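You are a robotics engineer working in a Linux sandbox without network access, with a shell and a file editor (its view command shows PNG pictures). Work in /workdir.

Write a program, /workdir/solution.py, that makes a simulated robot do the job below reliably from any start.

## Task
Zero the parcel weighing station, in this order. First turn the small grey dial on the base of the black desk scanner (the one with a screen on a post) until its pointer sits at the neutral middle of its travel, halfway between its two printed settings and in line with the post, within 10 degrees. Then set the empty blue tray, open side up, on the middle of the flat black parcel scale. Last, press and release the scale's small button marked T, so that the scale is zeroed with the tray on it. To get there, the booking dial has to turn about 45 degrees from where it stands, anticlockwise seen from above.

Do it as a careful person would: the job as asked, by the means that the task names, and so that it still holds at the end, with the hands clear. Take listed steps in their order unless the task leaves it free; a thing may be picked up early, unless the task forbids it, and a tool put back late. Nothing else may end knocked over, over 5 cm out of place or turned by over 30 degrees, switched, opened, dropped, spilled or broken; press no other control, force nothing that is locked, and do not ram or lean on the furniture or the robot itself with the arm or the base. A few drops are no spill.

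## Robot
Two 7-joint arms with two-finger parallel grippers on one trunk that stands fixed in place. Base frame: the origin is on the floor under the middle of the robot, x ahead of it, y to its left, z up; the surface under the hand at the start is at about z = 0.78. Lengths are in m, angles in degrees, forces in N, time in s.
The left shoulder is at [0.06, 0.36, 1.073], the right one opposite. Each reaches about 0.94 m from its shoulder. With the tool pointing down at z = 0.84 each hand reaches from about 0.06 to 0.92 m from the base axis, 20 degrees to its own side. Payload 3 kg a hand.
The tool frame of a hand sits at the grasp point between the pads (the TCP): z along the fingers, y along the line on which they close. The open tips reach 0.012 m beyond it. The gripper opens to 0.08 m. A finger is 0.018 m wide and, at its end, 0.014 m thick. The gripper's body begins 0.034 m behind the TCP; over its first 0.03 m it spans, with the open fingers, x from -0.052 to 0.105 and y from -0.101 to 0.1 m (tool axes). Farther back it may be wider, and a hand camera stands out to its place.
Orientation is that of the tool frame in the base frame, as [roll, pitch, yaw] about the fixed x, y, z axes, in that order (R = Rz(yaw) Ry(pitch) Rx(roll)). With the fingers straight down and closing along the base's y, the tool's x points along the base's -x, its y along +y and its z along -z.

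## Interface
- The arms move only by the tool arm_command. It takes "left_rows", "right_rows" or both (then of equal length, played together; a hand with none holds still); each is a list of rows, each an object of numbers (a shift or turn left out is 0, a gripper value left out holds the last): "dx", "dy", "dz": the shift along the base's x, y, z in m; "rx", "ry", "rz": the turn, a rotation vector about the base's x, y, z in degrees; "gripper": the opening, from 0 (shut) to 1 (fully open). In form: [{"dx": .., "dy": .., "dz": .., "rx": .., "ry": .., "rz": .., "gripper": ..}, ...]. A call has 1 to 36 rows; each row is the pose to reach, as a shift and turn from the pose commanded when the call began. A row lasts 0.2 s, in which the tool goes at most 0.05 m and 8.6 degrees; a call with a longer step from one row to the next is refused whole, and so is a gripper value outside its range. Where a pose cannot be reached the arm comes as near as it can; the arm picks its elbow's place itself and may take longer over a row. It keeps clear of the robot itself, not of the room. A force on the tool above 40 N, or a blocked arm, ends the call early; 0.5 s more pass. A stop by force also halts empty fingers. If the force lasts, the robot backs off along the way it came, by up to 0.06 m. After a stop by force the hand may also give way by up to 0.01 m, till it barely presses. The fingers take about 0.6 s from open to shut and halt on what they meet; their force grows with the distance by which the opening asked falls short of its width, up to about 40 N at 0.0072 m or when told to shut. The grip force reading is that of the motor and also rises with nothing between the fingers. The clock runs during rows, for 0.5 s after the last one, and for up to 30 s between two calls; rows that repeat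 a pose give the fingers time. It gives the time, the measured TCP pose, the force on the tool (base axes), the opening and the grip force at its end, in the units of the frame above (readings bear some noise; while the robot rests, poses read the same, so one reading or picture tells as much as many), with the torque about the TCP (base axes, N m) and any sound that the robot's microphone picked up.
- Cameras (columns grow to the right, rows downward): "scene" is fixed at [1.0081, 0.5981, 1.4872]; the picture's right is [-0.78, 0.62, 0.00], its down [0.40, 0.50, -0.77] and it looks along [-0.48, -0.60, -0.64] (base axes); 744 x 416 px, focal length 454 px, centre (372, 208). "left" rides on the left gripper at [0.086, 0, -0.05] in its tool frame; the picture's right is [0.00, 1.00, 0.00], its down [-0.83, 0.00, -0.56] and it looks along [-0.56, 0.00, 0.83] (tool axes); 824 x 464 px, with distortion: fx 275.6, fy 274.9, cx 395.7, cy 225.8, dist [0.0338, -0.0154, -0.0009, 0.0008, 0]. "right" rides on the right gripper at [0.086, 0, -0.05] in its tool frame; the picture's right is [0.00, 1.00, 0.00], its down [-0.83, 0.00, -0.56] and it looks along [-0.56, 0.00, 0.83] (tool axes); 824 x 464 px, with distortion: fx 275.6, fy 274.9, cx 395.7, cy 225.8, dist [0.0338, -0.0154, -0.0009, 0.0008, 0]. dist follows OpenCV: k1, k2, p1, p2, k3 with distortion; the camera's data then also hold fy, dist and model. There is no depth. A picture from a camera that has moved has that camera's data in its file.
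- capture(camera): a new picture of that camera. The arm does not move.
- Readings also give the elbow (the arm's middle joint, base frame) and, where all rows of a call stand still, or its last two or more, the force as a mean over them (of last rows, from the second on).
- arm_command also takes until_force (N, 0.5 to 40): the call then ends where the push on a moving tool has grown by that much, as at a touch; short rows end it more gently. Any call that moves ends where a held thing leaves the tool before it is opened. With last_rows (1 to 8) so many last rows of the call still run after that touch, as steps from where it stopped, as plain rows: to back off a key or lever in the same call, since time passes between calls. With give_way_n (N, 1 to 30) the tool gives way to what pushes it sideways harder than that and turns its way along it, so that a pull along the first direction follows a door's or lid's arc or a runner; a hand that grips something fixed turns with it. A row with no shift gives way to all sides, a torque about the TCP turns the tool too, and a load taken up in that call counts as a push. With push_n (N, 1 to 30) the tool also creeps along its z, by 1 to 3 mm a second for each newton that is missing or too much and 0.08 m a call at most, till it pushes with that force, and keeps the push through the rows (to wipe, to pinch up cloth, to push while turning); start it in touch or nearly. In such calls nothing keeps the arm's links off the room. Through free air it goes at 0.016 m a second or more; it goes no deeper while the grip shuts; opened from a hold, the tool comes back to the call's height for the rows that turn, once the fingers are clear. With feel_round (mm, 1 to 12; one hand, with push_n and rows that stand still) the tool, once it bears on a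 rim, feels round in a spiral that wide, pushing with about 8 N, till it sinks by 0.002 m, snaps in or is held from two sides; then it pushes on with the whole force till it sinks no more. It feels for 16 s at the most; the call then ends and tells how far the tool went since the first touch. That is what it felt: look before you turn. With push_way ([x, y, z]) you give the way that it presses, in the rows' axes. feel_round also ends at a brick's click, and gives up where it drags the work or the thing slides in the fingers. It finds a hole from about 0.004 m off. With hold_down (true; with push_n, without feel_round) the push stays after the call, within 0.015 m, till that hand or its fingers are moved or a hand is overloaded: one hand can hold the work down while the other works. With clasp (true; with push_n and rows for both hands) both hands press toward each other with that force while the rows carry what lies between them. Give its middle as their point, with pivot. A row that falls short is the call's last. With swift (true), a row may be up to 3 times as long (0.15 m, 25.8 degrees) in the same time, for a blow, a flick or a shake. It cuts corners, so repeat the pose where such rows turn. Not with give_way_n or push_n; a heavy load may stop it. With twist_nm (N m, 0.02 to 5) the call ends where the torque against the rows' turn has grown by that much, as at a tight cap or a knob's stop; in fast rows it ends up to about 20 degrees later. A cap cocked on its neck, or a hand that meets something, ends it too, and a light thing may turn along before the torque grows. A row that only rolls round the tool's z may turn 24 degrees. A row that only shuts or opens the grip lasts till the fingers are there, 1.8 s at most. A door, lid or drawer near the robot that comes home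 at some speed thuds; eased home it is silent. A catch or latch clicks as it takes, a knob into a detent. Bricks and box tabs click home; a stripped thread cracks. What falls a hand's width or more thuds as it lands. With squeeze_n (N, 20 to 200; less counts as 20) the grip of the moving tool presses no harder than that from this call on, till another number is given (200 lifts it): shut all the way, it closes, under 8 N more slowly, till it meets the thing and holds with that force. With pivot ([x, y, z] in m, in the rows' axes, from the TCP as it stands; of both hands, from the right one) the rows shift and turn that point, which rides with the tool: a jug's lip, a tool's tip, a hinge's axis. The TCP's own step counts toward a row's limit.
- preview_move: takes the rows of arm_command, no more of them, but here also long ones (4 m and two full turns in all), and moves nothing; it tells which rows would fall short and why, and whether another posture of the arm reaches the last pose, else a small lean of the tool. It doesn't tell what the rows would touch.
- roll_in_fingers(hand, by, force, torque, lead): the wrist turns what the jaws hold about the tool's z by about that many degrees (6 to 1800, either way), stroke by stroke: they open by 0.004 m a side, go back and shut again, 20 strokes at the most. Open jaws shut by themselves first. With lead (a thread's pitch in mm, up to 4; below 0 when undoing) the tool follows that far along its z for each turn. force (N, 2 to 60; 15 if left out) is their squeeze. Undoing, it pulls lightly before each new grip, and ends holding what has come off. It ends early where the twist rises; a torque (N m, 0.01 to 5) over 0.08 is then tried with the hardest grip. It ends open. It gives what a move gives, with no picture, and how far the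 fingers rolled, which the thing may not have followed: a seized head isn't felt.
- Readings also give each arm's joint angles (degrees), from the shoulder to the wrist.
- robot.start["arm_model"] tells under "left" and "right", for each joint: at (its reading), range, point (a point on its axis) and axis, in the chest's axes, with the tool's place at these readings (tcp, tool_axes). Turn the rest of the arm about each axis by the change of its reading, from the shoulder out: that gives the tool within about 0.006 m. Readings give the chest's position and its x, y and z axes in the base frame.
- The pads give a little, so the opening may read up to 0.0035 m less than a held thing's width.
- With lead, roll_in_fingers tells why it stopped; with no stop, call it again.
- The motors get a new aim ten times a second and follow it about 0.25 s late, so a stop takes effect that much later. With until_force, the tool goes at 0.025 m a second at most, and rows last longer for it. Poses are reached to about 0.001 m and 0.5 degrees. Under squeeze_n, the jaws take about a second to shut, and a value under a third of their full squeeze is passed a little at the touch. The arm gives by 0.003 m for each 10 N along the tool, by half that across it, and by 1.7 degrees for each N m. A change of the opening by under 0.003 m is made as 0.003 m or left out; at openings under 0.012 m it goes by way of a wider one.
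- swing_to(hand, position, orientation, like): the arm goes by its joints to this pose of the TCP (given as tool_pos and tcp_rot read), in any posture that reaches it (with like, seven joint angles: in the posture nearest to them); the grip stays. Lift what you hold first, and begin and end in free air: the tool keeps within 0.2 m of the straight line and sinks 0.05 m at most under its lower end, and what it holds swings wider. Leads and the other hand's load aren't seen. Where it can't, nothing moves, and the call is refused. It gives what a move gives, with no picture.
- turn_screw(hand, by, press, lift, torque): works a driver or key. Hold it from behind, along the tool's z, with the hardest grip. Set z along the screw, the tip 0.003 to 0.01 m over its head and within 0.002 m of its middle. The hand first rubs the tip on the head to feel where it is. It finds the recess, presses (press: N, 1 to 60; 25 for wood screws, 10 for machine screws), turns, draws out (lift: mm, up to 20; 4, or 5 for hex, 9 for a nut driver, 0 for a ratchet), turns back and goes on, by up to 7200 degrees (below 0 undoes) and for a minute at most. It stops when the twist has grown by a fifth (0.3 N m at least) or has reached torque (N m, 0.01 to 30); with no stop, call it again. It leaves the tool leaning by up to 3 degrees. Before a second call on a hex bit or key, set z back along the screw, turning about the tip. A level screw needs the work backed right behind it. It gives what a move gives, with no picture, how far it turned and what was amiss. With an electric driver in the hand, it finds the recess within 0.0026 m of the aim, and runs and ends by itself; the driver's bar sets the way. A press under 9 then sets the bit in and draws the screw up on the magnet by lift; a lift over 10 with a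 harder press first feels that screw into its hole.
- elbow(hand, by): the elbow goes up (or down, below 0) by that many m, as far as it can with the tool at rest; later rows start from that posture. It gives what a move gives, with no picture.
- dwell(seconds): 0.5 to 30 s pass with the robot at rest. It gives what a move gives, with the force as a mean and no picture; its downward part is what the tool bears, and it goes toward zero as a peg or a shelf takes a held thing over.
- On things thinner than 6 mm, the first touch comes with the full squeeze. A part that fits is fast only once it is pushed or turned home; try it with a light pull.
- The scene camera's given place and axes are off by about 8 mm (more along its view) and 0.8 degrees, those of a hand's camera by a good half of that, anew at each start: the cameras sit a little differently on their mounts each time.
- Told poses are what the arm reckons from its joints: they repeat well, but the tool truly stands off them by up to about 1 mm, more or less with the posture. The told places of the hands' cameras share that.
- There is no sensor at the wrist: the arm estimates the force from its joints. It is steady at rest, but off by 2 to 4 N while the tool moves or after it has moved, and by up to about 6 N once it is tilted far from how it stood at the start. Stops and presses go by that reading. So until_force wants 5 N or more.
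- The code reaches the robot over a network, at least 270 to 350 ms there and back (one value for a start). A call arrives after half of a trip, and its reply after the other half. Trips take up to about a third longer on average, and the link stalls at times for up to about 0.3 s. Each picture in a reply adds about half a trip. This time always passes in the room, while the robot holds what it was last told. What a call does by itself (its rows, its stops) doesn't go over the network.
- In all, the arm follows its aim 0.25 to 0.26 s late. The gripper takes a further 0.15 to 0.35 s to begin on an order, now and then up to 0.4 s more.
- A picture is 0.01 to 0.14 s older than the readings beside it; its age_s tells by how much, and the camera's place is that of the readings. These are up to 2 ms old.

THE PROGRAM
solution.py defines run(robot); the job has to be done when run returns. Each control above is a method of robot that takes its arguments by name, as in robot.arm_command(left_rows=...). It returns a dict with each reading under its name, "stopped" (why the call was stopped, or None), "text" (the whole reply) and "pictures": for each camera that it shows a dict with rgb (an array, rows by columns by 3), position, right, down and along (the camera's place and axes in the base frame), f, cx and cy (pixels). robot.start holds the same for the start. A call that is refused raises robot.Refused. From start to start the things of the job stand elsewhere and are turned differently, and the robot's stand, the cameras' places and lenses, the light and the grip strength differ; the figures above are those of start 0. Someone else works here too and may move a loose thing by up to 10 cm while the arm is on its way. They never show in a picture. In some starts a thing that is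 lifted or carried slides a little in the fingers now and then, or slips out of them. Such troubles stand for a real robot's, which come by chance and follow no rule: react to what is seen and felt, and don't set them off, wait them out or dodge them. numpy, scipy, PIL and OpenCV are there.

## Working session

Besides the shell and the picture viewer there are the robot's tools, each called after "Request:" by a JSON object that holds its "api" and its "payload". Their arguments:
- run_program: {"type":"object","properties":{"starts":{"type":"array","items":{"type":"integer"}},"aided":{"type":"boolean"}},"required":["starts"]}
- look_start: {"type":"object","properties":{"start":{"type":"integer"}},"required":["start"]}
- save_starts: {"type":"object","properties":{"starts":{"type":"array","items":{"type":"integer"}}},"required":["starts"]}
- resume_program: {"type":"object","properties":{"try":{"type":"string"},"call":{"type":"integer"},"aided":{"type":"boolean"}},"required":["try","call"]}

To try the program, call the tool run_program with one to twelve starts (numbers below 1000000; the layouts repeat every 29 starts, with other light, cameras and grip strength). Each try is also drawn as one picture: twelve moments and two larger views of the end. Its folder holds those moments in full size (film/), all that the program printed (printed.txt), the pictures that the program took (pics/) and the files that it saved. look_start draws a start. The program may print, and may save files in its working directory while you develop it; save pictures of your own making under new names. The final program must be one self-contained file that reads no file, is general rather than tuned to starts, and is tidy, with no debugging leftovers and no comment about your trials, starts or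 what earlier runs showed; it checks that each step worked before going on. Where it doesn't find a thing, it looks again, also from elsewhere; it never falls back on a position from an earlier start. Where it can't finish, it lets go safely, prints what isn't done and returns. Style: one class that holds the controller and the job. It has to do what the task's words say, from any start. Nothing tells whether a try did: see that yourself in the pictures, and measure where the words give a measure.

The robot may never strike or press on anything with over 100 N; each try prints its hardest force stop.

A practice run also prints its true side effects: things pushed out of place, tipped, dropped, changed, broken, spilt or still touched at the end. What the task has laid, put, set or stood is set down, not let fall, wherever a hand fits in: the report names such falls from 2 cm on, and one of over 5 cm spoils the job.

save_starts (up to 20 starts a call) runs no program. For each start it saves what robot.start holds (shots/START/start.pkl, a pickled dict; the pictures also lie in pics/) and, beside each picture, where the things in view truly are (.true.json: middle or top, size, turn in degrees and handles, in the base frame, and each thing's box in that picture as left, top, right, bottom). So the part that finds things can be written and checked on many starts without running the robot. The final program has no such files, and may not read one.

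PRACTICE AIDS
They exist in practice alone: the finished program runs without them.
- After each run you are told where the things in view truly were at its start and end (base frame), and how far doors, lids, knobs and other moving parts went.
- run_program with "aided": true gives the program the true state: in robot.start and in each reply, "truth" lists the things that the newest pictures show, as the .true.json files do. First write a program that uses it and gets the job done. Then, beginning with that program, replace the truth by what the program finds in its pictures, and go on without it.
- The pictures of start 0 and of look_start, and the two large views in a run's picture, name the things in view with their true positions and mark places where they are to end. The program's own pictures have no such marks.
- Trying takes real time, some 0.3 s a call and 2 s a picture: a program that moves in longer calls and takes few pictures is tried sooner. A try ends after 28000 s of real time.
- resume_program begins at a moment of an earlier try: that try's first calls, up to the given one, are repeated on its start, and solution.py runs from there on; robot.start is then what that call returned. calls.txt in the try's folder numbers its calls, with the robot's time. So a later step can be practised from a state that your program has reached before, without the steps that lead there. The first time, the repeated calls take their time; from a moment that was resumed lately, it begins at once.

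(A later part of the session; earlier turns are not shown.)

Request:
{"api": "run_program", "payload": {"starts": [126,127,128,129,130,131,132,133,134,135,136,137]}}

```text
start 126: the program ran to its end; ended at 146 s after 83 calls; force stops 0; side effects: none; picture: runs/015_start126/film.png
truly, at the start (base frame, m): booking dial middle [0.915, 0.13, 0.819], turned to 45.0 degrees (shut -45.0, open 45.0); weighing tray middle [0.324, -0.278, 0.795], turned -140.0 degrees; parcel scale pan top [0.688, 0.13, 0.808], turned -90.0 degrees; parcel scale tare button middle [0.555, 0.049, 0.809], slid to -0.0 (shut 0.0, open 0.002); ink pad middle [0.643, -0.21, 0.787], turned -90.0 degrees; ink pad lid middle [0.716, -0.21, 0.784], turned to 178.0 degrees (shut 0.0, open 178.0); rubber stamp middle [0.67, -0.08, 0.819], turned -90.0 degrees; mailing bag middle [0.565, 0.391, 0.793], turned -164.0 degrees; delivery card middle [0.53, -0.11, 0.78], turned -90.0 degrees; print key middle [0.848, -0.15, 0.858], slid to -0.0 (shut 0.0, open 0.003); parcel scale middle [0.67, 0.13, 0.794], turned -90.0 degrees; scanner trigger middle [0.909, -0.3, 0.885], slid to -0.0 (shut 0.0, open 0.004); printer lid latch middle [0.883, -0.155, 0.864], slid to -0.0 (shut 0.0, open 0.006); hand scanner middle [0.911, -0.3, 0.866], turned -90.0 degrees; printer power switch middle [0.847, -0.07, 0.859], turned to -12.0 degrees (shut -12.0, open 12.0); stained parcel middle [0.34, -0.05, 0.832], turned -90.0 degrees
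truly, at the end (base frame, m): booking dial middle [0.915, 0.13, 0.819], turned to 1.3 degrees (shut -45.0, open 45.0); weighing tray middle [0.688, 0.13, 0.823], turned -90.0 degrees; parcel scale pan top [0.688, 0.13, 0.808], turned -90.0 degrees; parcel scale tare button middle [0.555, 0.049, 0.809], slid to -0.0 (shut 0.0, open 0.002); parcel scale middle [0.67, 0.13, 0.794], turned -90.0 degrees; rubber stamp middle [0.67, -0.08, 0.819], turned -90.0 degrees; delivery card middle [0.53, -0.11, 0.78], turned -90.0 degrees; stained parcel middle [0.34, -0.05, 0.832], turned -90.0 degrees; mailing bag middle [0.565, 0.391, 0.793], turned -164.0 degrees; printer power switch middle [0.847, -0.07, 0.859], turned to -12.0 degrees (shut -12.0, open 12.0); desk scanner middle [0.839, 0.13, 1.032], turned -90.0 degrees; ink pad middle [0.643, -0.21, 0.787], turned -90.0 degrees; clear key middle [0.925, 0.035, 0.813], slid to -0.0 (shut 0.0, open 0.003); print key middle [0.848, -0.15, 0.858], slid to -0.0 (shut 0.0, open 0.003); ink pad lid middle [0.716, -0.21, 0.784], turned to 178.0 degrees (shut 0.0, open 178.0); label printer middle [0.896, -0.11, 0.82], turned -90.0 degrees
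truly, parts that move: booking dial turns from -45 (shut) to 45 (open) degrees: 45 at the start, 0.9 to 45 on the way, 1.3 at the end; parcel scale tare button slides from 0 (shut) to 2 (open) mm: -0 at the start, -0 to 1.5 on the way, -0 at the end; ink pad lid turns from 0 (shut) to 178 (open) degrees: 178 at the start, 178 to 178 on the way, 178 at the end; print key slides from 0 (shut) to 3 (open) mm: -0 at the start, -0 to -0 on the way, -0 at the end; scanner trigger slides from 0 (shut) to 4 (open) mm: -0 at the start, -0 to -0 on the way, -0 at the end; printer lid latch slides from 0 (shut) to 6 (open) mm: -0 at the start, -0 to -0 on the way, -0 at the end; printer power switch turns from -12 (shut) to 12 (open) degrees: -12 at the start, -12 to -12 on the way, -12 at the end; scanner power switch turns from -12 (shut) to 12 (open) degrees: -12 at the start, -12 to -12 on the way, -12 at the end
The dial's pointer is -1.3 degrees from its middle.
The tray has moved on the scale.
The tray is 2 mm from the middle of the scale, and the display reads 0 g.

start 127: the program ran to its end; ended at 116 s after 62 calls; force stops 0; side effects: none; picture: runs/015_start127/film.png
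truly, at the start (base frame, m): booking dial middle [0.915, 0.23, 0.819], turned to 45.0 degrees (shut -45.0, open 45.0); weighing tray middle [0.38, -0.182, 0.795], turned 92.0 degrees; parcel scale pan top [0.688, 0.23, 0.808], turned -90.0 degrees; parcel scale tare button middle [0.555, 0.149, 0.809], slid to -0.0 (shut 0.0, open 0.002); stained parcel middle [0.34, 0.05, 0.832], turned -90.0 degrees; mailing bag middle [0.565, 0.491, 0.793], turned -164.0 degrees; delivery card middle [0.53, -0.01, 0.78], turned -90.0 degrees; ink pad middle [0.643, -0.11, 0.787], turned -90.0 degrees; rubber stamp middle [0.67, 0.02, 0.819], turned -90.0 degrees; parcel scale middle [0.67, 0.23, 0.794], turned -90.0 degrees; ink pad lid middle [0.716, -0.11, 0.784], turned to 178.0 degrees (shut 0.0, open 178.0)
truly, at the end (base frame, m): booking dial middle [0.915, 0.23, 0.819], turned to -0.1 degrees (shut -45.0, open 45.0); weighing tray middle [0.689, 0.23, 0.823], turned 90.0 degrees; parcel scale pan top [0.688, 0.23, 0.808], turned -90.0 degrees; parcel scale tare button middle [0.555, 0.149, 0.809], slid to -0.0 (shut 0.0, open 0.002); parcel scale middle [0.67, 0.23, 0.794], turned -90.0 degrees; rubber stamp middle [0.67, 0.02, 0.819], turned -90.0 degrees; delivery card middle [0.53, -0.01, 0.78], turned -90.0 degrees; stained parcel middle [0.34, 0.05, 0.832], turned -90.0 degrees; mailing bag middle [0.565, 0.491, 0.793], turned -164.0 degrees; printer power switch middle [0.847, 0.03, 0.859], turned to -12.0 degrees (shut -12.0, open 12.0); desk scanner middle [0.839, 0.23, 1.032], turned -90.0 degrees; ink pad middle [0.643, -0.11, 0.787], turned -90.0 degrees; clear key middle [0.925, 0.135, 0.813], slid to -0.0 (shut 0.0, open 0.003); print key middle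 [0.848, -0.05, 0.858], slid to -0.0 (shut 0.0, open 0.003); ink pad lid middle [0.716, -0.11, 0.784], turned to 178.0 degrees (shut 0.0, open 178.0); scanner power switch middle [0.925, 0.325, 0.814], turned to -12.0 degrees (shut -12.0, open 12.0)
truly, parts that move: booking dial turns from -45 (shut) to 45 (open) degrees: 45 at the start, -0.3 to 45 on the way, -0.1 at the end; parcel scale tare button slides from 0 (shut) to 2 (open) mm: -0 at the start, -0 to 1.6 on the way, -0 at the end; ink pad lid turns from 0 (shut) to 178 (open) degrees: 178 at the start, 178 to 178 on the way, 178 at the end; printer power switch turns from -12 (shut) to 12 (open) degrees: -12 at the start, -12 to -12 on the way, -12 at the end; print key slides from 0 (shut) to 3 (open) mm: -0 at the start, -0 to -0 on the way, -0 at the end; clear key slides from 0 (shut) to 3 (open) mm: -0 at the start, -0 to -0 on the way, -0 at the end; scanner power switch turns from -12 (shut) to 12 (open) degrees: -12 at the start, -12 to -12 on the way, -12 at the end; printer lid latch slides from 0 (shut) to 6 (open) mm: -0 at the start, -0 to -0 on the way, -0 at the end
The dial's pointer is 0.1 degrees from its middle.
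The tray is 2 mm from the middle of the scale, and the display reads 0 g.

start 128: the program ran to its end; ended at 113 s after 62 calls; force stops 0; side effects: none; picture: runs/015_start128/film.png
truly, at the start (base frame, m): booking dial middle [0.965, 0.18, 0.819], turned to 45.0 degrees (shut -45.0, open 45.0); weighing tray middle [0.376, -0.234, 0.795], turned -123.0 degrees; parcel scale pan top [0.738, 0.18, 0.808], turned -90.0 degrees; parcel scale tare button middle [0.605, 0.099, 0.809], slid to -0.0 (shut 0.0, open 0.002); delivery card middle [0.58, -0.06, 0.78], turned -90.0 degrees; ink pad middle [0.694, -0.16, 0.787], turned -90.0 degrees; stained parcel middle [0.39, 0.0, 0.832], turned -90.0 degrees; rubber stamp middle [0.72, -0.03, 0.819], turned -90.0 degrees; ink pad lid middle [0.766, -0.16, 0.784], turned to 178.0 degrees (shut 0.0, open 178.0); print key middle [0.898, -0.1, 0.858], slid to -0.0 (shut 0.0, open 0.003); printer power switch middle [0.897, -0.02, 0.859], turned to -12.0 degrees (shut -12.0, open 12.0); printer lid latch middle [0.933, -0.105, 0.864], slid to -0.0 (shut 0.0, open 0.006); mailing bag middle [0.615, 0.441, 0.793], turned -164.0 degrees; parcel scale middle [0.72, 0.18, 0.794], turned -90.0 degrees
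truly, at the end (base frame, m): booking dial middle [0.965, 0.18, 0.819], turned to 2.1 degrees (shut -45.0, open 45.0); weighing tray middle [0.745, 0.185, 0.823], turned -91.0 degrees; parcel scale pan top [0.738, 0.18, 0.808], turned -90.0 degrees; parcel scale tare button middle [0.605, 0.099, 0.809], slid to -0.0 (shut 0.0, open 0.002); parcel scale middle [0.72, 0.18, 0.794], turned -90.0 degrees; rubber stamp middle [0.72, -0.03, 0.819], turned -90.0 degrees; delivery card middle [0.58, -0.06, 0.78], turned -90.0 degrees; stained parcel middle [0.39, 0.0, 0.832], turned -90.0 degrees; mailing bag middle [0.615, 0.441, 0.793], turned -164.0 degrees; printer power switch middle [0.897, -0.02, 0.859], turned to -12.0 degrees (shut -12.0, open 12.0); desk scanner middle [0.889, 0.18, 1.032], turned -90.0 degrees; ink pad middle [0.694, -0.16, 0.787], turned -90.0 degrees; clear key middle [0.975, 0.085, 0.813], slid to -0.0 (shut 0.0, open 0.003); print key middle [0.898, -0.1, 0.858], slid to -0.0 (shut 0.0, open 0.003); ink pad lid middle [0.766, -0.16, 0.784], turned to 178.0 degrees (shut 0.0, open 178.0); scanner power switch middle [0.975, 0.275, 0.814], turned to -12.0 degrees (shut -12.0, open 12.0)
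truly, parts that move: booking dial turns from -45 (shut) to 45 (open) degrees: 45 at the start, 2.1 to 45 on the way, 2.1 at the end; parcel scale tare button slides from 0 (shut) to 2 (open) mm: -0 at the start, -0 to 1.6 on the way, -0 at the end; ink pad lid turns from 0 (shut) to 178 (open) degrees: 178 at the start, 178 to 178 on the way, 178 at the end; print key slides from 0 (shut) to 3 (open) mm: -0 at the start, -0 to -0 on the way, -0 at the end; printer power switch turns from -12 (shut) to 12 (open) degrees: -12 at the start, -12 to -12 on the way, -12 at the end; printer lid latch slides from 0 (shut) to 6 (open) mm: -0 at the start, -0 to -0 on the way, -0 at the end; scanner power switch turns from -12 (shut) to 12 (open) degrees: -12 at the start, -12 to -12 on the way, -12 at the end; clear key slides from 0 (shut) to 3 (open) mm: -0 at the start, -0 to -0 on the way, -0 at the end
The dial's pointer is -2.5 degrees from its middle.
The tray is 6 mm from the middle of the scale, and the display reads 0 g.

start 129: the program ran to its end; ended at 156 s after 83 calls; force stops 0; side effects: none; picture: runs/015_start129/film.png
truly, at the start (base frame, m): booking dial middle [0.965, 0.18, 0.819], turned to 45.0 degrees (shut -45.0, open 45.0); weighing tray middle [0.357, -0.234, 0.795], turned 69.0 degrees; parcel scale pan top [0.738, 0.18, 0.808], turned -90.0 degrees; parcel scale tare button middle [0.605, 0.099, 0.809], slid to -0.0 (shut 0.0, open 0.002); ink pad middle [0.693, -0.16, 0.787], turned -90.0 degrees; rubber stamp middle [0.72, -0.03, 0.819], turned -90.0 degrees; ink pad lid middle [0.766, -0.16, 0.784], turned to 178.0 degrees (shut 0.0, open 178.0); print key middle [0.898, -0.1, 0.858], slid to -0.0 (shut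 0.0, open 0.003); mailing bag middle [0.615, 0.441, 0.793], turned -164.0 degrees; delivery card middle [0.58, -0.06, 0.78], turned -90.0 degrees; printer power switch middle [0.897, -0.02, 0.859], turned to -12.0 degrees (shut -12.0, open 12.0); printer lid latch middle [0.933, -0.105, 0.864], slid to -0.0 (shut 0.0, open 0.006); scanner trigger middle [0.959, -0.25, 0.885], slid to -0.0 (shut 0.0, open 0.004); hand scanner middle [0.961, -0.25, 0.866], turned -90.0 degrees; parcel scale middle [0.72, 0.18, 0.794], turned -90.0 degrees; stained parcel middle [0.39, 0.0, 0.832], turned -90.0 degrees
truly, at the end (base frame, m): booking dial middle [0.965, 0.18, 0.819], turned to 0.8 degrees (shut -45.0, open 45.0); weighing tray middle [0.738, 0.18, 0.823], turned 90.0 degrees; parcel scale pan top [0.738, 0.18, 0.808], turned -90.0 degrees; parcel scale tare button middle [0.605, 0.099, 0.809], slid to -0.0 (shut 0.0, open 0.002); parcel scale middle [0.72, 0.18, 0.794], turned -90.0 degrees; rubber stamp middle [0.72, -0.03, 0.819], turned -90.0 degrees; delivery card middle [0.58, -0.06, 0.78], turned -90.0 degrees; stained parcel middle [0.39, 0.0, 0.832], turned -90.0 degrees; mailing bag middle [0.615, 0.441, 0.793], turned -164.0 degrees; printer power switch middle [0.897, -0.02, 0.859], turned to -12.0 degrees (shut -12.0, open 12.0); desk scanner middle [0.889, 0.18, 1.032], turned -90.0 degrees; ink pad middle [0.693, -0.16, 0.787], turned -90.0 degrees; clear key middle [0.975, 0.085, 0.813], slid to -0.0 (shut 0.0, open 0.003); print key middle [0.898, -0.1, 0.858], slid to -0.0 (shut 0.0, open 0.003); ink pad lid middle [0.766, -0.16, 0.784], turned to 178.0 degrees (shut 0.0, open 178.0); label printer middle [0.946, -0.06, 0.82], turned -90.0 degrees
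truly, parts that move: booking dial turns from -45 (shut) to 45 (open) degrees: 45 at the start, 0.3 to 45 on the way, 0.8 at the end; parcel scale tare button slides from 0 (shut) to 2 (open) mm: -0 at the start, -0 to 1.4 on the way, -0 at the end; ink pad lid turns from 0 (shut) to 178 (open) degrees: 178 at the start, 178 to 178 on the way, 178 at the end; print key slides from 0 (shut) to 3 (open) mm: -0 at the start, -0 to -0 on the way, -0 at the end; printer power switch turns from -12 (shut) to 12 (open) degrees: -12 at the start, -12 to -12 on the way, -12 at the end; printer lid latch slides from 0 (shut) to 6 (open) mm: -0 at the start, -0 to -0 on the way, -0 at the end; scanner trigger slides from 0 (shut) to 4 (open) mm: -0 at the start, -0 to -0 on the way, -0 at the end; scanner power switch turns from -12 (shut) to 12 (open) degrees: -12 at the start, -12 to -12 on the way, -12 at the end
The dial's pointer is -0.3 degrees from its middle.
The tray has moved on the scale.
The tray is 1 mm from the middle of the scale, and the display reads 0 g.

start 130: the program ran to its end; ended at 114 s after 62 calls; force stops 0; side effects: none; picture: runs/015_start130/film.png
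truly, at the start (base frame, m): booking dial middle [0.915, 0.18, 0.819], turned to 45.0 degrees (shut -45.0, open 45.0); weighing tray middle [0.331, -0.214, 0.795], turned -100.0 degrees; parcel scale pan top [0.688, 0.18, 0.808], turned -90.0 degrees; parcel scale tare button middle [0.555, 0.099, 0.809], slid to -0.0 (shut 0.0, open 0.002); parcel scale middle [0.67, 0.18, 0.794], turned -90.0 degrees; mailing bag middle [0.565, 0.441, 0.793], turned -164.0 degrees; ink pad middle [0.643, -0.16, 0.787], turned -90.0 degrees; print key middle [0.848, -0.1, 0.858], slid to -0.0 (shut 0.0, open 0.003); ink pad lid middle [0.716, -0.16, 0.784], turned to 178.0 degrees (shut 0.0, open 178.0); scanner trigger middle [0.909, -0.25, 0.885], slid to -0.0 (shut 0.0, open 0.004); hand scanner middle [0.911, -0.25, 0.866], turned -90.0 degrees; printer lid latch middle [0.883, -0.105, 0.864], slid to -0.0 (shut 0.0, open 0.006); rubber stamp middle [0.67, -0.03, 0.819], turned -90.0 degrees; printer power switch middle [0.847, -0.02, 0.859], turned to -12.0 degrees (shut -12.0, open 12.0); delivery card middle [0.53, -0.06, 0.78], turned -90.0 degrees; desk scanner middle [0.839, 0.18, 1.032], turned -90.0 degrees
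truly, at the end (base frame, m): booking dial middle [0.915, 0.18, 0.819], turned to -2.0 degrees (shut -45.0, open 45.0); weighing tray middle [0.687, 0.187, 0.823], turned -89.0 degrees; parcel scale pan top [0.688, 0.18, 0.808], turned -90.0 degrees; parcel scale tare button middle [0.555, 0.099, 0.809], slid to -0.0 (shut 0.0, open 0.002); parcel scale middle [0.67, 0.18, 0.794], turned -90.0 degrees; rubber stamp middle [0.67, -0.03, 0.819], turned -90.0 degrees; delivery card middle [0.53, -0.06, 0.78], turned -90.0 degrees; stained parcel middle [0.34, 0.0, 0.832], turned -90.0 degrees; mailing bag middle [0.565, 0.441, 0.793], turned -164.0 degrees; printer power switch middle [0.847, -0.02, 0.859], turned to -12.0 degrees (shut -12.0, open 12.0); desk scanner middle [0.839, 0.18, 1.032], turned -90.0 degrees; ink pad middle [0.643, -0.16, 0.787], turned -90.0 degrees; clear key middle [0.925, 0.085, 0.813], slid to -0.0 (shut 0.0, open 0.003); ink pad lid middle [0.716, -0.16, 0.784], turned to 178.0 degrees (shut 0.0, open 178.0); mailing bag middle [0.829, 0.432, 0.796], turned -104.0 degrees; label printer middle [0.896, -0.06, 0.82], turned -90.0 degrees
truly, parts that move: booking dial turns from -45 (shut) to 45 (open) degrees: 45 at the start, -2 to 45 on the way, -2 at the end; parcel scale tare button slides from 0 (shut) to 2 (open) mm: -0 at the start, -0 to 1.4 on the way, -0 at the end; print key slides from 0 (shut) to 3 (open) mm: -0 at the start, -0 to -0 on the way, -0 at the end; ink pad lid turns from 0 (shut) to 178 (open) degrees: 178 at the start, 178 to 178 on the way, 178 at the end; scanner trigger slides from 0 (shut) to 4 (open) mm: -0 at the start, -0 to -0 on the way, -0 at the end; printer lid latch slides from 0 (shut) to 6 (open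) mm: -0 at the start, -0 to -0 on the way, -0 at the end; printer power switch turns from -12 (shut) to 12 (open) degrees: -12 at the start, -12 to -12 on the way, -12 at the end; scanner power switch turns from -12 (shut) to 12 (open) degrees: -12 at the start, -12 to -12 on the way, -12 at the end
The dial's pointer is 1.5 degrees from its middle.
The tray is 6 mm from the middle of the scale, and the display reads 0 g.

start 131: the program ran to its end; ended at 118 s after 62 calls; force stops 0; side effects: none; picture: runs/015_start131/film.png
truly, at the start (base frame, m): booking dial middle [0.915, 0.23, 0.819], turned to 45.0 degrees (shut -45.0, open 45.0); weighing tray middle [0.395, -0.23, 0.795], turned -2.0 degrees; parcel scale pan top [0.688, 0.23, 0.808], turned -90.0 degrees; parcel scale tare button middle [0.555, 0.149, 0.809], slid to -0.0 (shut 0.0, open 0.002); ink pad middle [0.644, -0.11, 0.787], turned -90.0 degrees; delivery card middle [0.53, -0.01, 0.78], turned -90.0 degrees; rubber stamp middle [0.67, 0.02, 0.819], turned -90.0 degrees; ink pad lid middle [0.716, -0.11, 0.784], turned to 178.0 degrees (shut 0.0, open 178.0); mailing bag middle [0.565, 0.491, 0.793], turned -164.0 degrees; parcel scale middle [0.67, 0.23, 0.794], turned -90.0 degrees; print key middle [0.848, -0.05, 0.858], slid to -0.0 (shut 0.0, open 0.003); stained parcel middle [0.34, 0.05, 0.832], turned -90.0 degrees; printer lid latch middle [0.883, -0.055, 0.864], slid to -0.0 (shut 0.0, open 0.006); printer power switch middle [0.847, 0.03, 0.859], turned to -12.0 degrees (shut -12.0, open 12.0); scanner trigger middle [0.909, -0.2, 0.885], slid to -0.0 (shut 0.0, open 0.004); hand scanner middle [0.912, -0.2, 0.866], turned -90.0 degrees
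truly, at the end (base frame, m): booking dial middle [0.915, 0.23, 0.819], turned to 1.0 degrees (shut -45.0, open 45.0); weighing tray middle [0.689, 0.23, 0.823], turned -90.0 degrees; parcel scale pan top [0.688, 0.23, 0.808], turned -90.0 degrees; parcel scale tare button middle [0.555, 0.149, 0.809], slid to -0.0 (shut 0.0, open 0.002); parcel scale middle [0.67, 0.23, 0.794], turned -90.0 degrees; rubber stamp middle [0.67, 0.02, 0.819], turned -90.0 degrees; delivery card middle [0.53, -0.01, 0.78], turned -90.0 degrees; stained parcel middle [0.34, 0.05, 0.832], turned -90.0 degrees; mailing bag middle [0.565, 0.491, 0.793], turned -164.0 degrees; printer power switch middle [0.847, 0.03, 0.859], turned to -12.0 degrees (shut -12.0, open 12.0); desk scanner middle [0.839, 0.23, 1.032], turned -90.0 degrees; ink pad middle [0.644, -0.11, 0.787], turned -90.0 degrees; clear key middle [0.925, 0.135, 0.813], slid to -0.0 (shut 0.0, open 0.003); print key middle [0.848, -0.05, 0.858], slid to -0.0 (shut 0.0, open 0.003); scanner power switch middle [0.924, 0.325, 0.814], turned to -12.0 degrees (shut -12.0, open 12.0); ink pad lid middle [0.716, -0.11, 0.784], turned to 178.0 degrees (shut 0.0, open 178.0)
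truly, parts that move: booking dial turns from -45 (shut) to 45 (open) degrees: 45 at the start, 1 to 45 on the way, 1 at the end; parcel scale tare button slides from 0 (shut) to 2 (open) mm: -0 at the start, -0 to 1.6 on the way, -0 at the end; ink pad lid turns from 0 (shut) to 178 (open) degrees: 178 at the start, 178 to 178 on the way, 178 at the end; print key slides from 0 (shut) to 3 (open) mm: -0 at the start, -0 to -0 on the way, -0 at the end; printer lid latch slides from 0 (shut) to 6 (open) mm: -0 at the start, -0 to -0 on the way, -0 at the end; printer power switch turns from -12 (shut) to 12 (open) degrees: -12 at the start, -12 to -12 on the way, -12 at the end; scanner trigger slides from 0 (shut) to 4 (open) mm: -0 at the start, -0 to -0 on the way, -0 at the end; clear key slides from 0 (shut) to 3 (open) mm: -0 at the start, -0 to -0 on the way, -0 at the end
The dial's pointer is -1.3 degrees from its middle.
The tray is 2 mm from the middle of the scale, and the display reads 0 g.

start 132: the program ran to its end; ended at 128 s after 70 calls; force stops 0; side effects: none; picture: runs/015_start132/film.png
truly, at the start (base frame, m): booking dial middle [0.915, 0.23, 0.819], turned to 45.0 degrees (shut -45.0, open 45.0); weighing tray middle [0.308, -0.186, 0.795], turned 150.0 degrees; parcel scale pan top [0.688, 0.23, 0.808], turned -90.0 degrees; parcel scale tare button middle [0.555, 0.149, 0.809], slid to -0.0 (shut 0.0, open 0.002); parcel scale middle [0.67, 0.23, 0.794], turned -90.0 degrees; mailing bag middle [0.565, 0.491, 0.793], turned -164.0 degrees; ink pad middle [0.644, -0.11, 0.787], turned -90.0 degrees; rubber stamp middle [0.67, 0.02, 0.819], turned -90.0 degrees; delivery card middle [0.53, -0.01, 0.78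], turned -90.0 degrees; ink pad lid middle [0.716, -0.11, 0.784], turned to 178.0 degrees (shut 0.0, open 178.0); print key middle [0.848, -0.05, 0.858], slid to -0.0 (shut 0.0, open 0.003); stained parcel middle [0.34, 0.05, 0.832], turned -90.0 degrees; printer power switch middle [0.847, 0.03, 0.859], turned to -12.0 degrees (shut -12.0, open 12.0); printer lid latch middle [0.883, -0.055, 0.864], slid to -0.0 (shut 0.0, open 0.006); desk scanner middle [0.839, 0.23, 1.032], turned -90.0 degrees
truly, at the end (base frame, m): booking dial middle [0.915, 0.23, 0.819], turned to 1.8 degrees (shut -45.0, open 45.0); weighing tray middle [0.688, 0.231, 0.823], turned 90.0 degrees; parcel scale pan top [0.688, 0.23, 0.808], turned -90.0 degrees; parcel scale tare button middle [0.555, 0.149, 0.809], slid to -0.0 (shut 0.0, open 0.002); parcel scale middle [0.67, 0.23, 0.794], turned -90.0 degrees; rubber stamp middle [0.67, 0.02, 0.819], turned -90.0 degrees; delivery card middle [0.53, -0.01, 0.78], turned -90.0 degrees; stained parcel middle [0.34, 0.05, 0.832], turned -90.0 degrees; mailing bag middle [0.565, 0.491, 0.793], turned -164.0 degrees; printer power switch middle [0.847, 0.03, 0.859], turned to -12.0 degrees (shut -12.0, open 12.0); desk scanner middle [0.839, 0.23, 1.032], turned -90.0 degrees; ink pad middle [0.644, -0.11, 0.787], turned -90.0 degrees; clear key middle [0.925, 0.135, 0.813], slid to -0.0 (shut 0.0, open 0.003); print key middle [0.848, -0.05, 0.858], slid to -0.0 (shut 0.0, open 0.003); scanner power switch middle [0.924, 0.325, 0.814], turned to -12.0 degrees (shut -12.0, open 12.0); ink pad lid middle [0.716, -0.11, 0.784], turned to 178.0 degrees (shut 0.0, open 178.0)
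truly, parts that move: booking dial turns from -45 (shut) to 45 (open) degrees: 45 at the start, 1.8 to 45 on the way, 1.8 at the end; parcel scale tare button slides from 0 (shut) to 2 (open) mm: -0 at the start, -0 to 1.5 on the way, -0 at the end; ink pad lid turns from 0 (shut) to 178 (open) degrees: 178 at the start, 178 to 178 on the way, 178 at the end; print key slides from 0 (shut) to 3 (open) mm: -0 at the start, -0 to -0 on the way, -0 at the end; printer power switch turns from -12 (shut) to 12 (open) degrees: -12 at the start, -12 to -12 on the way, -12 at the end; printer lid latch slides from 0 (shut) to 6 (open) mm: -0 at the start, -0 to -0 on the way, -0 at the end; clear key slides from 0 (shut) to 3 (open) mm: -0 at the start, -0 to -0 on the way, -0 at the end; scanner power switch turns from -12 (shut) to 12 (open) degrees: -12 at the start, -12 to -12 on the way, -12 at the end
The dial's pointer is -2.3 degrees from its middle.
The tray has moved.
The tray is 1 mm from the middle of the scale, and the display reads 0 g.

start 133: the program ran to its end; ended at 120 s after 62 calls; force stops 0; side effects: none; picture: runs/015_start133/film.png
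truly, at the start (base frame, m): booking dial middle [0.915, 0.23, 0.819], turned to 45.0 degrees (shut -45.0, open 45.0); weighing tray middle [0.297, -0.223, 0.795], turned -3.0 degrees; parcel scale pan top [0.688, 0.23, 0.808], turned -90.0 degrees; parcel scale tare button middle [0.555, 0.149, 0.809], slid to -0.0 (shut 0.0, open 0.002); parcel scale middle [0.67, 0.23, 0.794], turned -90.0 degrees; mailing bag middle [0.565, 0.491, 0.793], turned -164.0 degrees; desk scanner middle [0.839, 0.23, 1.032], turned -90.0 degrees; ink pad middle [0.643, -0.11, 0.787], turned -90.0 degrees; delivery card middle [0.53, -0.01, 0.78], turned -90.0 degrees; rubber stamp middle [0.67, 0.02, 0.819], turned -90.0 degrees; stained parcel middle [0.34, 0.05, 0.832], turned -90.0 degrees; ink pad lid middle [0.716, -0.11, 0.784], turned to 178.0 degrees (shut 0.0, open 178.0); mailing bag middle [0.829, 0.482, 0.796], turned -104.0 degrees
truly, at the end (base frame, m): booking dial middle [0.915, 0.23, 0.819], turned to -2.0 degrees (shut -45.0, open 45.0); weighing tray middle [0.688, 0.228, 0.823], turned -90.0 degrees; parcel scale pan top [0.688, 0.23, 0.808], turned -90.0 degrees; parcel scale tare button middle [0.555, 0.149, 0.809], slid to -0.0 (shut 0.0, open 0.002); parcel scale middle [0.67, 0.23, 0.794], turned -90.0 degrees; rubber stamp middle [0.67, 0.02, 0.819], turned -90.0 degrees; delivery card middle [0.53, -0.01, 0.78], turned -90.0 degrees; stained parcel middle [0.34, 0.05, 0.832], turned -90.0 degrees; mailing bag middle [0.565, 0.491, 0.793], turned -164.0 degrees; printer power switch middle [0.847, 0.03, 0.859], turned to -12.0 degrees (shut -12.0, open 12.0); desk scanner middle [0.839, 0.23, 1.032], turned -90.0 degrees; ink pad middle [0.643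, -0.11, 0.787], turned -90.0 degrees; clear key middle [0.925, 0.135, 0.813], slid to -0.0 (shut 0.0, open 0.003); print key middle [0.848, -0.05, 0.858], slid to -0.0 (shut 0.0, open 0.003); scanner power switch middle [0.925, 0.325, 0.814], turned to -12.0 degrees (shut -12.0, open 12.0); ink pad lid middle [0.716, -0.11, 0.784], turned to 178.0 degrees (shut 0.0, open 178.0)
truly, parts that move: booking dial turns from -45 (shut) to 45 (open) degrees: 45 at the start, -2 to 45 on the way, -2 at the end; parcel scale tare button slides from 0 (shut) to 2 (open) mm: -0 at the start, -0 to 1.5 on the way, -0 at the end; ink pad lid turns from 0 (shut) to 178 (open) degrees: 178 at the start, 178 to 178 on the way, 178 at the end; printer power switch turns from -12 (shut) to 12 (open) degrees: -12 at the start, -12 to -12 on the way, -12 at the end; print key slides from 0 (shut) to 3 (open) mm: -0 at the start, -0 to -0 on the way, -0 at the end; clear key slides from 0 (shut) to 3 (open) mm: -0 at the start, -0 to -0 on the way, -0 at the end; scanner power switch turns from -12 (shut) to 12 (open) degrees: -12 at the start, -12 to -12 on the way, -12 at the end; printer lid latch slides from 0 (shut) to 6 (open) mm: -0 at the start, -0 to -0 on the way, -0 at the end
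The dial's pointer is 2.4 degrees from its middle.
The tray is 3 mm from the middle of the scale, and the display reads 0 g.

start 134: the program ran to its end; ended at 122 s after 62 calls; force stops 0; side effects: none; picture: runs/015_start134/film.png
truly, at the start (base frame, m): booking dial middle [0.915, 0.18, 0.819], turned to 45.0 degrees (shut -45.0, open 45.0); weighing tray middle [0.289, -0.24, 0.795], turned -171.0 degrees; parcel scale pan top [0.688, 0.18, 0.808], turned -90.0 degrees; parcel scale tare button middle [0.555, 0.099, 0.809], slid to -0.0 (shut 0.0, open 0.002); ink pad middle [0.643, -0.16, 0.787], turned -90.0 degrees; ink pad lid middle [0.716, -0.16, 0.784], turned to 178.0 degrees (shut 0.0, open 178.0); scanner trigger middle [0.909, -0.25, 0.885], slid to -0.0 (shut 0.0, open 0.004); print key middle [0.848, -0.1, 0.858], slid to -0.0 (shut 0.0, open 0.003); hand scanner middle [0.911, -0.25, 0.866], turned -90.0 degrees; printer lid latch middle [0.883, -0.105, 0.864], slid to -0.0 (shut 0.0, open 0.006); rubber stamp middle [0.67, -0.03, 0.819], turned -90.0 degrees; printer power switch middle [0.847, -0.02, 0.859], turned to -12.0 degrees (shut -12.0, open 12.0); parcel scale middle [0.67, 0.18, 0.794], turned -90.0 degrees; delivery card middle [0.53, -0.06, 0.78], turned -90.0 degrees; mailing bag middle [0.565, 0.441, 0.793], turned -164.0 degrees; label printer middle [0.896, -0.06, 0.82], turned -90.0 degrees
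truly, at the end (base frame, m): booking dial middle [0.915, 0.18, 0.819], turned to 1.2 degrees (shut -45.0, open 45.0); weighing tray middle [0.69, 0.18, 0.823], turned 90.0 degrees; parcel scale pan top [0.688, 0.18, 0.808], turned -90.0 degrees; parcel scale tare button middle [0.555, 0.099, 0.809], slid to -0.0 (shut 0.0, open 0.002); parcel scale middle [0.67, 0.18, 0.794], turned -90.0 degrees; rubber stamp middle [0.67, -0.03, 0.819], turned -90.0 degrees; delivery card middle [0.53, -0.06, 0.78], turned -90.0 degrees; stained parcel middle [0.34, 0.0, 0.832], turned -90.0 degrees; mailing bag middle [0.565, 0.441, 0.793], turned -164.0 degrees; printer power switch middle [0.847, -0.02, 0.859], turned to -12.0 degrees (shut -12.0, open 12.0); desk scanner middle [0.839, 0.18, 1.032], turned -90.0 degrees; ink pad middle [0.643, -0.16, 0.787], turned -90.0 degrees; clear key middle [0.925, 0.085, 0.813], slid to -0.0 (shut 0.0, open 0.003); print key middle [0.848, -0.1, 0.858], slid to -0.0 (shut 0.0, open 0.003); scanner power switch middle [0.925, 0.275, 0.814], turned to -12.0 degrees (shut -12.0, open 12.0); ink pad lid middle [0.716, -0.16, 0.784], turned to 178.0 degrees (shut 0.0, open 178.0)
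truly, parts that move: booking dial turns from -45 (shut) to 45 (open) degrees: 45 at the start, 1.2 to 45 on the way, 1.2 at the end; parcel scale tare button slides from 0 (shut) to 2 (open) mm: -0 at the start, -0 to 1.7 on the way, -0 at the end; ink pad lid turns from 0 (shut) to 178 (open) degrees: 178 at the start, 178 to 178 on the way, 178 at the end; scanner trigger slides from 0 (shut) to 4 (open) mm: -0 at the start, -0 to -0 on the way, -0 at the end; print key slides from 0 (shut) to 3 (open) mm: -0 at the start, -0 to -0 on the way, -0 at the end; printer lid latch slides from 0 (shut) to 6 (open) mm: -0 at the start, -0 to -0 on the way, -0 at the end; printer power switch turns from -12 (shut) to 12 (open) degrees: -12 at the start, -12 to -12 on the way, -12 at the end; scanner power switch turns from -12 (shut) to 12 (open) degrees: -12 at the start, -12 to -12 on the way, -12 at the end
The dial's pointer is -1.3 degrees from its middle.
The tray is 2 mm from the middle of the scale, and the display reads 0 g.

start 135: the program ran to its end; ended at 115 s after 62 calls; force stops 0; side effects: none; picture: runs/015_start135/film.png
truly, at the start (base frame, m): booking dial middle [0.915, 0.18, 0.819], turned to 45.0 degrees (shut -45.0, open 45.0); weighing tray middle [0.37, -0.234, 0.795], turned 175.0 degrees; parcel scale pan top [0.688, 0.18, 0.808], turned -90.0 degrees; parcel scale tare button middle [0.555, 0.099, 0.809], slid to -0.0 (shut 0.0, open 0.002); rubber stamp middle [0.67, -0.03, 0.819], turned -90.0 degrees; ink pad middle [0.643, -0.16, 0.787], turned -90.0 degrees; delivery card middle [0.53, -0.06, 0.78], turned -90.0 degrees; ink pad lid middle [0.716, -0.16, 0.784], turned to 178.0 degrees (shut 0.0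, open 178.0); print key middle [0.848, -0.1, 0.858], slid to -0.0 (shut 0.0, open 0.003); stained parcel middle [0.34, 0.0, 0.832], turned -90.0 degrees; printer power switch middle [0.847, -0.02, 0.859], turned to -12.0 degrees (shut -12.0, open 12.0); printer lid latch middle [0.883, -0.105, 0.864], slid to -0.0 (shut 0.0, open 0.006); parcel scale middle [0.67, 0.18, 0.794], turned -90.0 degrees; mailing bag middle [0.565, 0.441, 0.793], turned -164.0 degrees; scanner trigger middle [0.909, -0.25, 0.885], slid to -0.0 (shut 0.0, open 0.004); label printer middle [0.896, -0.06, 0.82], turned -90.0 degrees
truly, at the end (base frame, m): booking dial middle [0.915, 0.18, 0.819], turned to -2.4 degrees (shut -45.0, open 45.0); weighing tray middle [0.687, 0.181, 0.823], turned 91.0 degrees; parcel scale pan top [0.688, 0.18, 0.808], turned -90.0 degrees; parcel scale tare button middle [0.555, 0.099, 0.809], slid to -0.0 (shut 0.0, open 0.002); parcel scale middle [0.67, 0.18, 0.794], turned -90.0 degrees; rubber stamp middle [0.67, -0.03, 0.819], turned -90.0 degrees; delivery card middle [0.53, -0.06, 0.78], turned -90.0 degrees; stained parcel middle [0.34, 0.0, 0.832], turned -90.0 degrees; mailing bag middle [0.565, 0.441, 0.793], turned -164.0 degrees; printer power switch middle [0.847, -0.02, 0.859], turned to -12.0 degrees (shut -12.0, open 12.0); desk scanner middle [0.839, 0.18, 1.032], turned -90.0 degrees; ink pad middle [0.643, -0.16, 0.787], turned -90.0 degrees; clear key middle [0.925, 0.085, 0.813], slid to -0.0 (shut 0.0, open 0.003); print key middle [0.848, -0.1, 0.858], slid to -0.0 (shut 0.0, open 0.003); scanner power switch middle [0.925, 0.275, 0.814], turned to -12.0 degrees (shut -12.0, open 12.0); ink pad lid middle [0.716, -0.16, 0.784],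 turned to 178.0 degrees (shut 0.0, open 178.0)
truly, parts that move: booking dial turns from -45 (shut) to 45 (open) degrees: 45 at the start, -2.4 to 45 on the way, -2.4 at the end; parcel scale tare button slides from 0 (shut) to 2 (open) mm: -0 at the start, -0 to 1.6 on the way, -0 at the end; ink pad lid turns from 0 (shut) to 178 (open) degrees: 178 at the start, 178 to 178 on the way, 178 at the end; print key slides from 0 (shut) to 3 (open) mm: -0 at the start, -0 to -0 on the way, -0 at the end; printer power switch turns from -12 (shut) to 12 (open) degrees: -12 at the start, -12 to -12 on the way, -12 at the end; printer lid latch slides from 0 (shut) to 6 (open) mm: -0 at the start, -0 to -0 on the way, -0 at the end; scanner trigger slides from 0 (shut) to 4 (open) mm: -0 at the start, -0 to -0 on the way, -0 at the end; scanner power switch turns from -12 (shut) to 12 (open) degrees: -12 at the start, -12 to -12 on the way, -12 at the end
The dial's pointer is 1.9 degrees from its middle.
The tray is 2 mm from the middle of the scale, and the display reads 0 g.

start 136: the program ran to its end; ended at 112 s after 62 calls; force stops 0; side effects: none; picture: runs/015_start136/film.png
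truly, at the start (base frame, m): booking dial middle [0.915, 0.18, 0.819], turned to 45.0 degrees (shut -45.0, open 45.0); weighing tray middle [0.344, -0.225, 0.795], turned -87.0 degrees; parcel scale pan top [0.688, 0.18, 0.808], turned -90.0 degrees; parcel scale tare button middle [0.555, 0.099, 0.809], slid to -0.0 (shut 0.0, open 0.002); print key middle [0.848, -0.1, 0.858], slid to -0.0 (shut 0.0, open 0.003); ink pad middle [0.643, -0.16, 0.787], turned -90.0 degrees; ink pad lid middle [0.716, -0.16, 0.784], turned to 178.0 degrees (shut 0.0, open 178.0); rubber stamp middle [0.67, -0.03, 0.819], turned -90.0 degrees; printer lid latch middle [0.883, -0.105, 0.864], slid to -0.0 (shut 0.0, open 0.006); scanner trigger middle [0.909, -0.25, 0.885], slid to -0.0 (shut 0.0, open 0.004); printer power switch middle [0.847, -0.02, 0.859], turned to -12.0 degrees (shut -12.0, open 12.0); hand scanner middle [0.911, -0.25, 0.866], turned -90.0 degrees; delivery card middle [0.53, -0.06, 0.78], turned -90.0 degrees; stained parcel middle [0.34, 0.0, 0.832], turned -90.0 degrees; printer lid middle [0.951, -0.06, 0.868], turned to 0.0 degrees (shut 0.0, open 105.0); parcel scale middle [0.67, 0.18, 0.794], turned -90.0 degrees
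truly, at the end (base frame, m): booking dial middle [0.915, 0.18, 0.819], turned to 3.1 degrees (shut -45.0, open 45.0); weighing tray middle [0.686, 0.182, 0.823], turned -90.0 degrees; parcel scale pan top [0.688, 0.18, 0.808], turned -90.0 degrees; parcel scale tare button middle [0.555, 0.099, 0.809], slid to -0.0 (shut 0.0, open 0.002); parcel scale middle [0.67, 0.18, 0.794], turned -90.0 degrees; rubber stamp middle [0.67, -0.03, 0.819], turned -90.0 degrees; delivery card middle [0.53, -0.06, 0.78], turned -90.0 degrees; stained parcel middle [0.34, 0.0, 0.832], turned -90.0 degrees; mailing bag middle [0.565, 0.441, 0.793], turned -164.0 degrees; printer power switch middle [0.847, -0.02, 0.859], turned to -12.0 degrees (shut -12.0, open 12.0); desk scanner middle [0.839, 0.18, 1.032], turned -90.0 degrees; ink pad middle [0.643, -0.16, 0.787], turned -90.0 degrees; clear key middle [0.925, 0.085, 0.813], slid to -0.0 (shut 0.0, open 0.003); print key middle [0.848, -0.1, 0.858], slid to -0.0 (shut 0.0, open 0.003); ink pad lid middle [0.716, -0.16, 0.784], turned to 178.0 degrees (shut 0.0, open 178.0); label printer middle [0.896, -0.06, 0.82], turned -90.0 degrees
truly, parts that move: booking dial turns from -45 (shut) to 45 (open) degrees: 45 at the start, 3.1 to 45 on the way, 3.1 at the end; parcel scale tare button slides from 0 (shut) to 2 (open) mm: -0 at the start, -0 to 1.5 on the way, -0 at the end; print key slides from 0 (shut) to 3 (open) mm: -0 at the start, -0 to -0 on the way, -0 at the end; ink pad lid turns from 0 (shut) to 178 (open) degrees: 178 at the start, 178 to 178 on the way, 178 at the end; printer lid latch slides from 0 (shut) to 6 (open) mm: -0 at the start, -0 to -0 on the way, -0 at the end; scanner trigger slides from 0 (shut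) to 4 (open) mm: -0 at the start, -0 to -0 on the way, -0 at the end; printer power switch turns from -12 (shut) to 12 (open) degrees: -12 at the start, -12 to -12 on the way, -12 at the end; printer lid turns from 0 (shut) to 105 (open) degrees: 0 at the start, 0 to 0 on the way, 0 at the end
The dial's pointer is -3.3 degrees from its middle.
The tray is 3 mm from the middle of the scale, and the display reads 0 g.

start 137: the program ran to its end; ended at 119 s after 62 calls; force stops 0; side effects: none; picture: runs/015_start137/film.png
truly, at the start (base frame, m): booking dial middle [0.965, 0.23, 0.819], turned to 45.0 degrees (shut -45.0, open 45.0); weighing tray middle [0.335, -0.172, 0.795], turned -175.0 degrees; parcel scale pan top [0.738, 0.23, 0.808], turned -90.0 degrees; parcel scale tare button middle [0.605, 0.149, 0.809], slid to -0.0 (shut 0.0, open 0.002); mailing bag middle [0.615, 0.491, 0.793], turned -164.0 degrees; parcel scale middle [0.72, 0.23, 0.794], turned -90.0 degrees; delivery card middle [0.58, -0.01, 0.78], turned -90.0 degrees; ink pad middle [0.694, -0.11, 0.787], turned -90.0 degrees; stained parcel middle [0.39, 0.05, 0.832], turned -90.0 degrees; rubber stamp middle [0.72, 0.02, 0.819], turned -90.0 degrees; ink pad lid middle [0.766, -0.11, 0.784], turned to 178.0 degrees (shut 0.0, open 178.0)
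truly, at the end (base frame, m): booking dial middle [0.965, 0.23, 0.819], turned to -1.3 degrees (shut -45.0, open 45.0); weighing tray middle [0.737, 0.23, 0.823], turned 90.0 degrees; parcel scale pan top [0.738, 0.23, 0.808], turned -90.0 degrees; parcel scale tare button middle [0.605, 0.149, 0.809], slid to -0.0 (shut 0.0, open 0.002); parcel scale middle [0.72, 0.23, 0.794], turned -90.0 degrees; rubber stamp middle [0.72, 0.02, 0.819], turned -90.0 degrees; delivery card middle [0.58, -0.01, 0.78], turned -90.0 degrees; stained parcel middle [0.39, 0.05, 0.832], turned -90.0 degrees; mailing bag middle [0.615, 0.491, 0.793], turned -164.0 degrees; printer power switch middle [0.897, 0.03, 0.859], turned to -12.0 degrees (shut -12.0, open 12.0); desk scanner middle [0.889, 0.23, 1.032], turned -90.0 degrees; ink pad middle [0.694, -0.11, 0.787], turned -90.0 degrees; clear key middle [0.975, 0.135, 0.813], slid to -0.0 (shut 0.0, open 0.003); print key middle [0.898, -0.05, 0.858], slid to -0.0 (shut 0.0, open 0.003); scanner power switch middle [0.974, 0.325, 0.814], turned to -12.0 degrees (shut -12.0, open 12.0); ink pad lid middle [0.766, -0.11, 0.784], turned to 178.0 degrees (shut 0.0, open 178.0)
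truly, parts that move: booking dial turns from -45 (shut) to 45 (open) degrees: 45 at the start, -1.3 to 45 on the way, -1.3 at the end; parcel scale tare button slides from 0 (shut) to 2 (open) mm: -0 at the start, -0 to 1.5 on the way, -0 at the end; ink pad lid turns from 0 (shut) to 178 (open) degrees: 178 at the start, 178 to 178 on the way, 178 at the end; printer power switch turns from -12 (shut) to 12 (open) degrees: -12 at the start, -12 to -12 on the way, -12 at the end; print key slides from 0 (shut) to 3 (open) mm: -0 at the start, -0 to -0 on the way, -0 at the end; scanner power switch turns from -12 (shut) to 12 (open) degrees: -12 at the start, -12 to -12 on the way, -12 at the end; clear key slides from 0 (shut) to 3 (open) mm: -0 at the start, -0 to -0 on the way, -0 at the end; printer lid latch slides from 0 (shut) to 6 (open) mm: -0 at the start, -0 to -0 on the way, -0 at the end
The dial's pointer is 1.5 degrees from its middle.
The tray is 3 mm from the middle of the scale, and the display reads 0 g.
```

View /workdir/runs/015_start126/film.png

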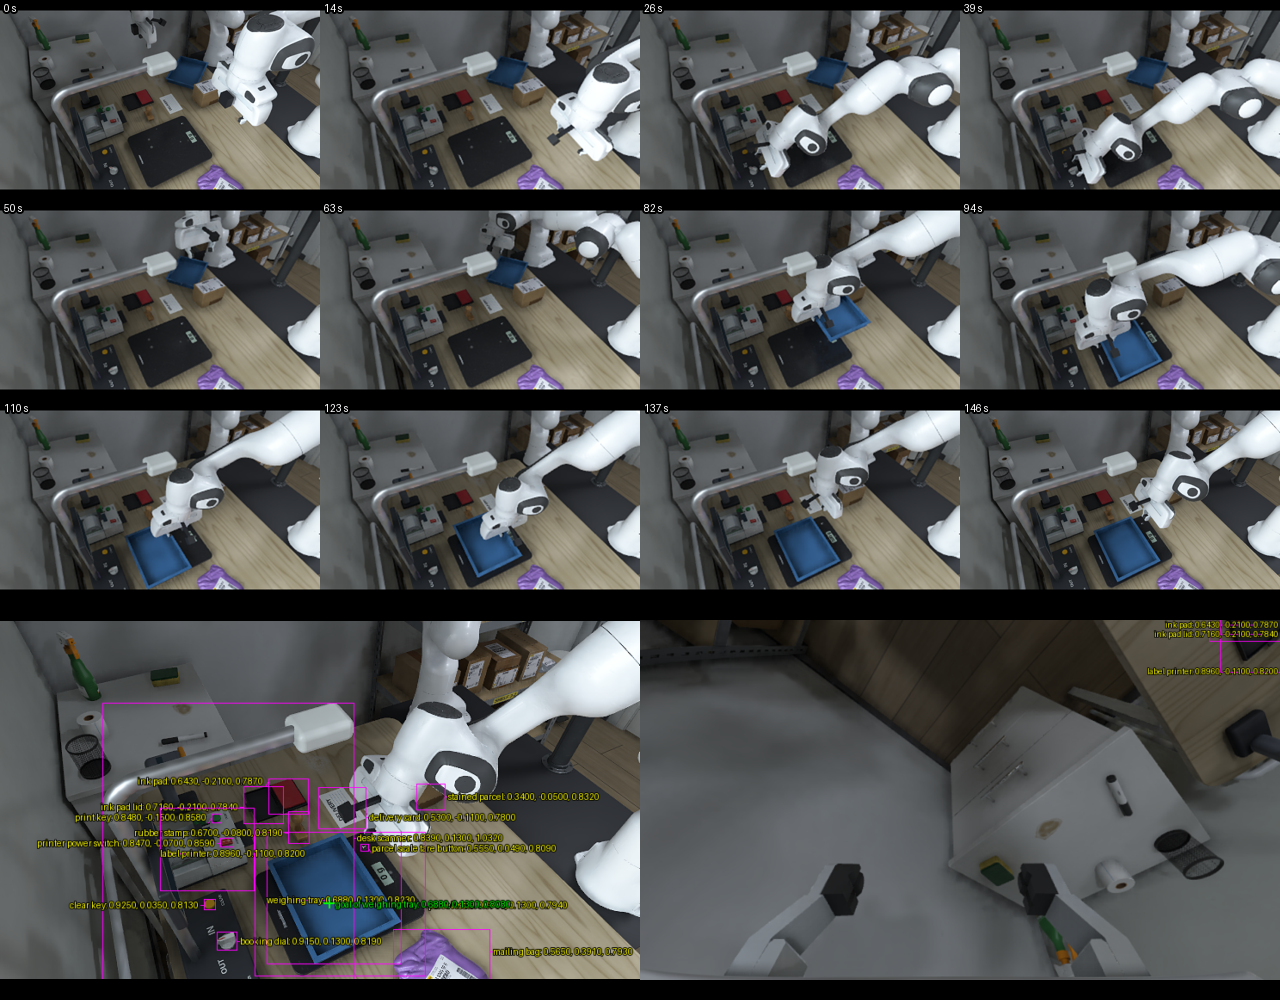

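```bash
cd /workdir && cat dev/pics.py && ls runs/015_start126 runs/015_start126/pics runs/015_start129/pics && cut -c1-170 runs/015_start126/calls.txt | sed -n 48,90p
```

```text
import sys,glob,cv2,numpy as np,json
from logs import sheet
def show(run,first=0,last=None,cols=4,scale=0.55,out='../v/a.png'):
    fs=sorted(f for f in glob.glob(f'/workdir/runs/{run}/pics/*_left.png'))[first:last]; ims=[]
    for f in fs:
        im=cv2.imread(f)[...,::-1].copy(); cv2.putText(im,f.split('/')[-1][:3]+' '+str(np.round(json.load(open(f[:-3]+'json'))['position'],3)),(5,25),0,0.8,(255,255,0),2); ims.append(im)
    sheet(ims,cols,out,scale)
if __name__=='__main__': show(sys.argv[1],*[int(a) for a in sys.argv[2:]])
runs/015_start126:
calls.txt
film
film.png
pics
printed.txt
solution.py

runs/015_start126/pics:
000_left.json
000_left.png
000_right.json
000_right.png
000_scene.json
000_scene.png
003_left.json
003_left.png
010_left.json
010_left.png
012_left.json
012_left.png
017_left.json
017_left.png
020_left.json
020_left.png
030_left.json
030_left.png
034_left.json
034_left.png
038_left.json
038_left.png
040_left.json
040_left.png
042_left.json
042_left.png
045_left.json
045_left.png
050_left.json
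050_left.png
069_left.json
069_left.png
073_left.json
073_left.png
076_left.json
076_left.png
080_left.json
080_left.png
095_left.json
095_left.png
099_left.json
099_left.png
105_left.json
105_left.png

runs/015_start129/pics:
000_left.json
000_left.png
000_right.json
000_right.png
000_scene.json
000_scene.png
004_left.json
004_left.png
010_left.json
010_left.png
013_left.json
013_left.png
018_left.json
018_left.png
021_left.json
021_left.png
031_left.json
031_left.png
035_left.json
035_left.png
039_left.json
039_left.png
041_left.json
041_left.png
043_left.json
043_left.png
046_left.json
046_left.png
051_left.json
051_left.png
070_left.json
070_left.png
073_left.json
073_left.png
077_left.json
077_left.png
081_left.json
081_left.png
096_left.json
096_left.png
100_left.json
100_left.png
106_left.json
106_left.png
48 86.1 s arm_command
49 89.3 s arm_command
50 91.7 s arm_command
51 93.3 s arm_command
52 94.5 s arm_command
53 98.3 s arm_command
54 98.6 s capture
55 100.7 s arm_command
56 101.9 s arm_command
57 102.2 s capture
58 103.6 s arm_command
59 105.2 s arm_command
60 105.5 s capture
61 109.6 s arm_command
62 112.7 s arm_command
63 113.0 s capture
64 116.0 s arm_command
65 118.0 s arm_command
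66 119.6 s arm_command
67 120.6 s arm_command
68 121.8 s arm_command
69 122.8 s arm_command
70 126.0 s arm_command
71 128.0 s arm_command
72 129.6 s arm_command
73 130.8 s arm_command
74 134.4 s arm_command
75 134.6 s capture
76 136.7 s arm_command
77 137.9 s arm_command
78 138.2 s capture
79 141.4 s arm_command
80 142.8 s arm_command
81 144.0 s arm_command
82 145.6 s arm_command
83 145.9 s capture
```

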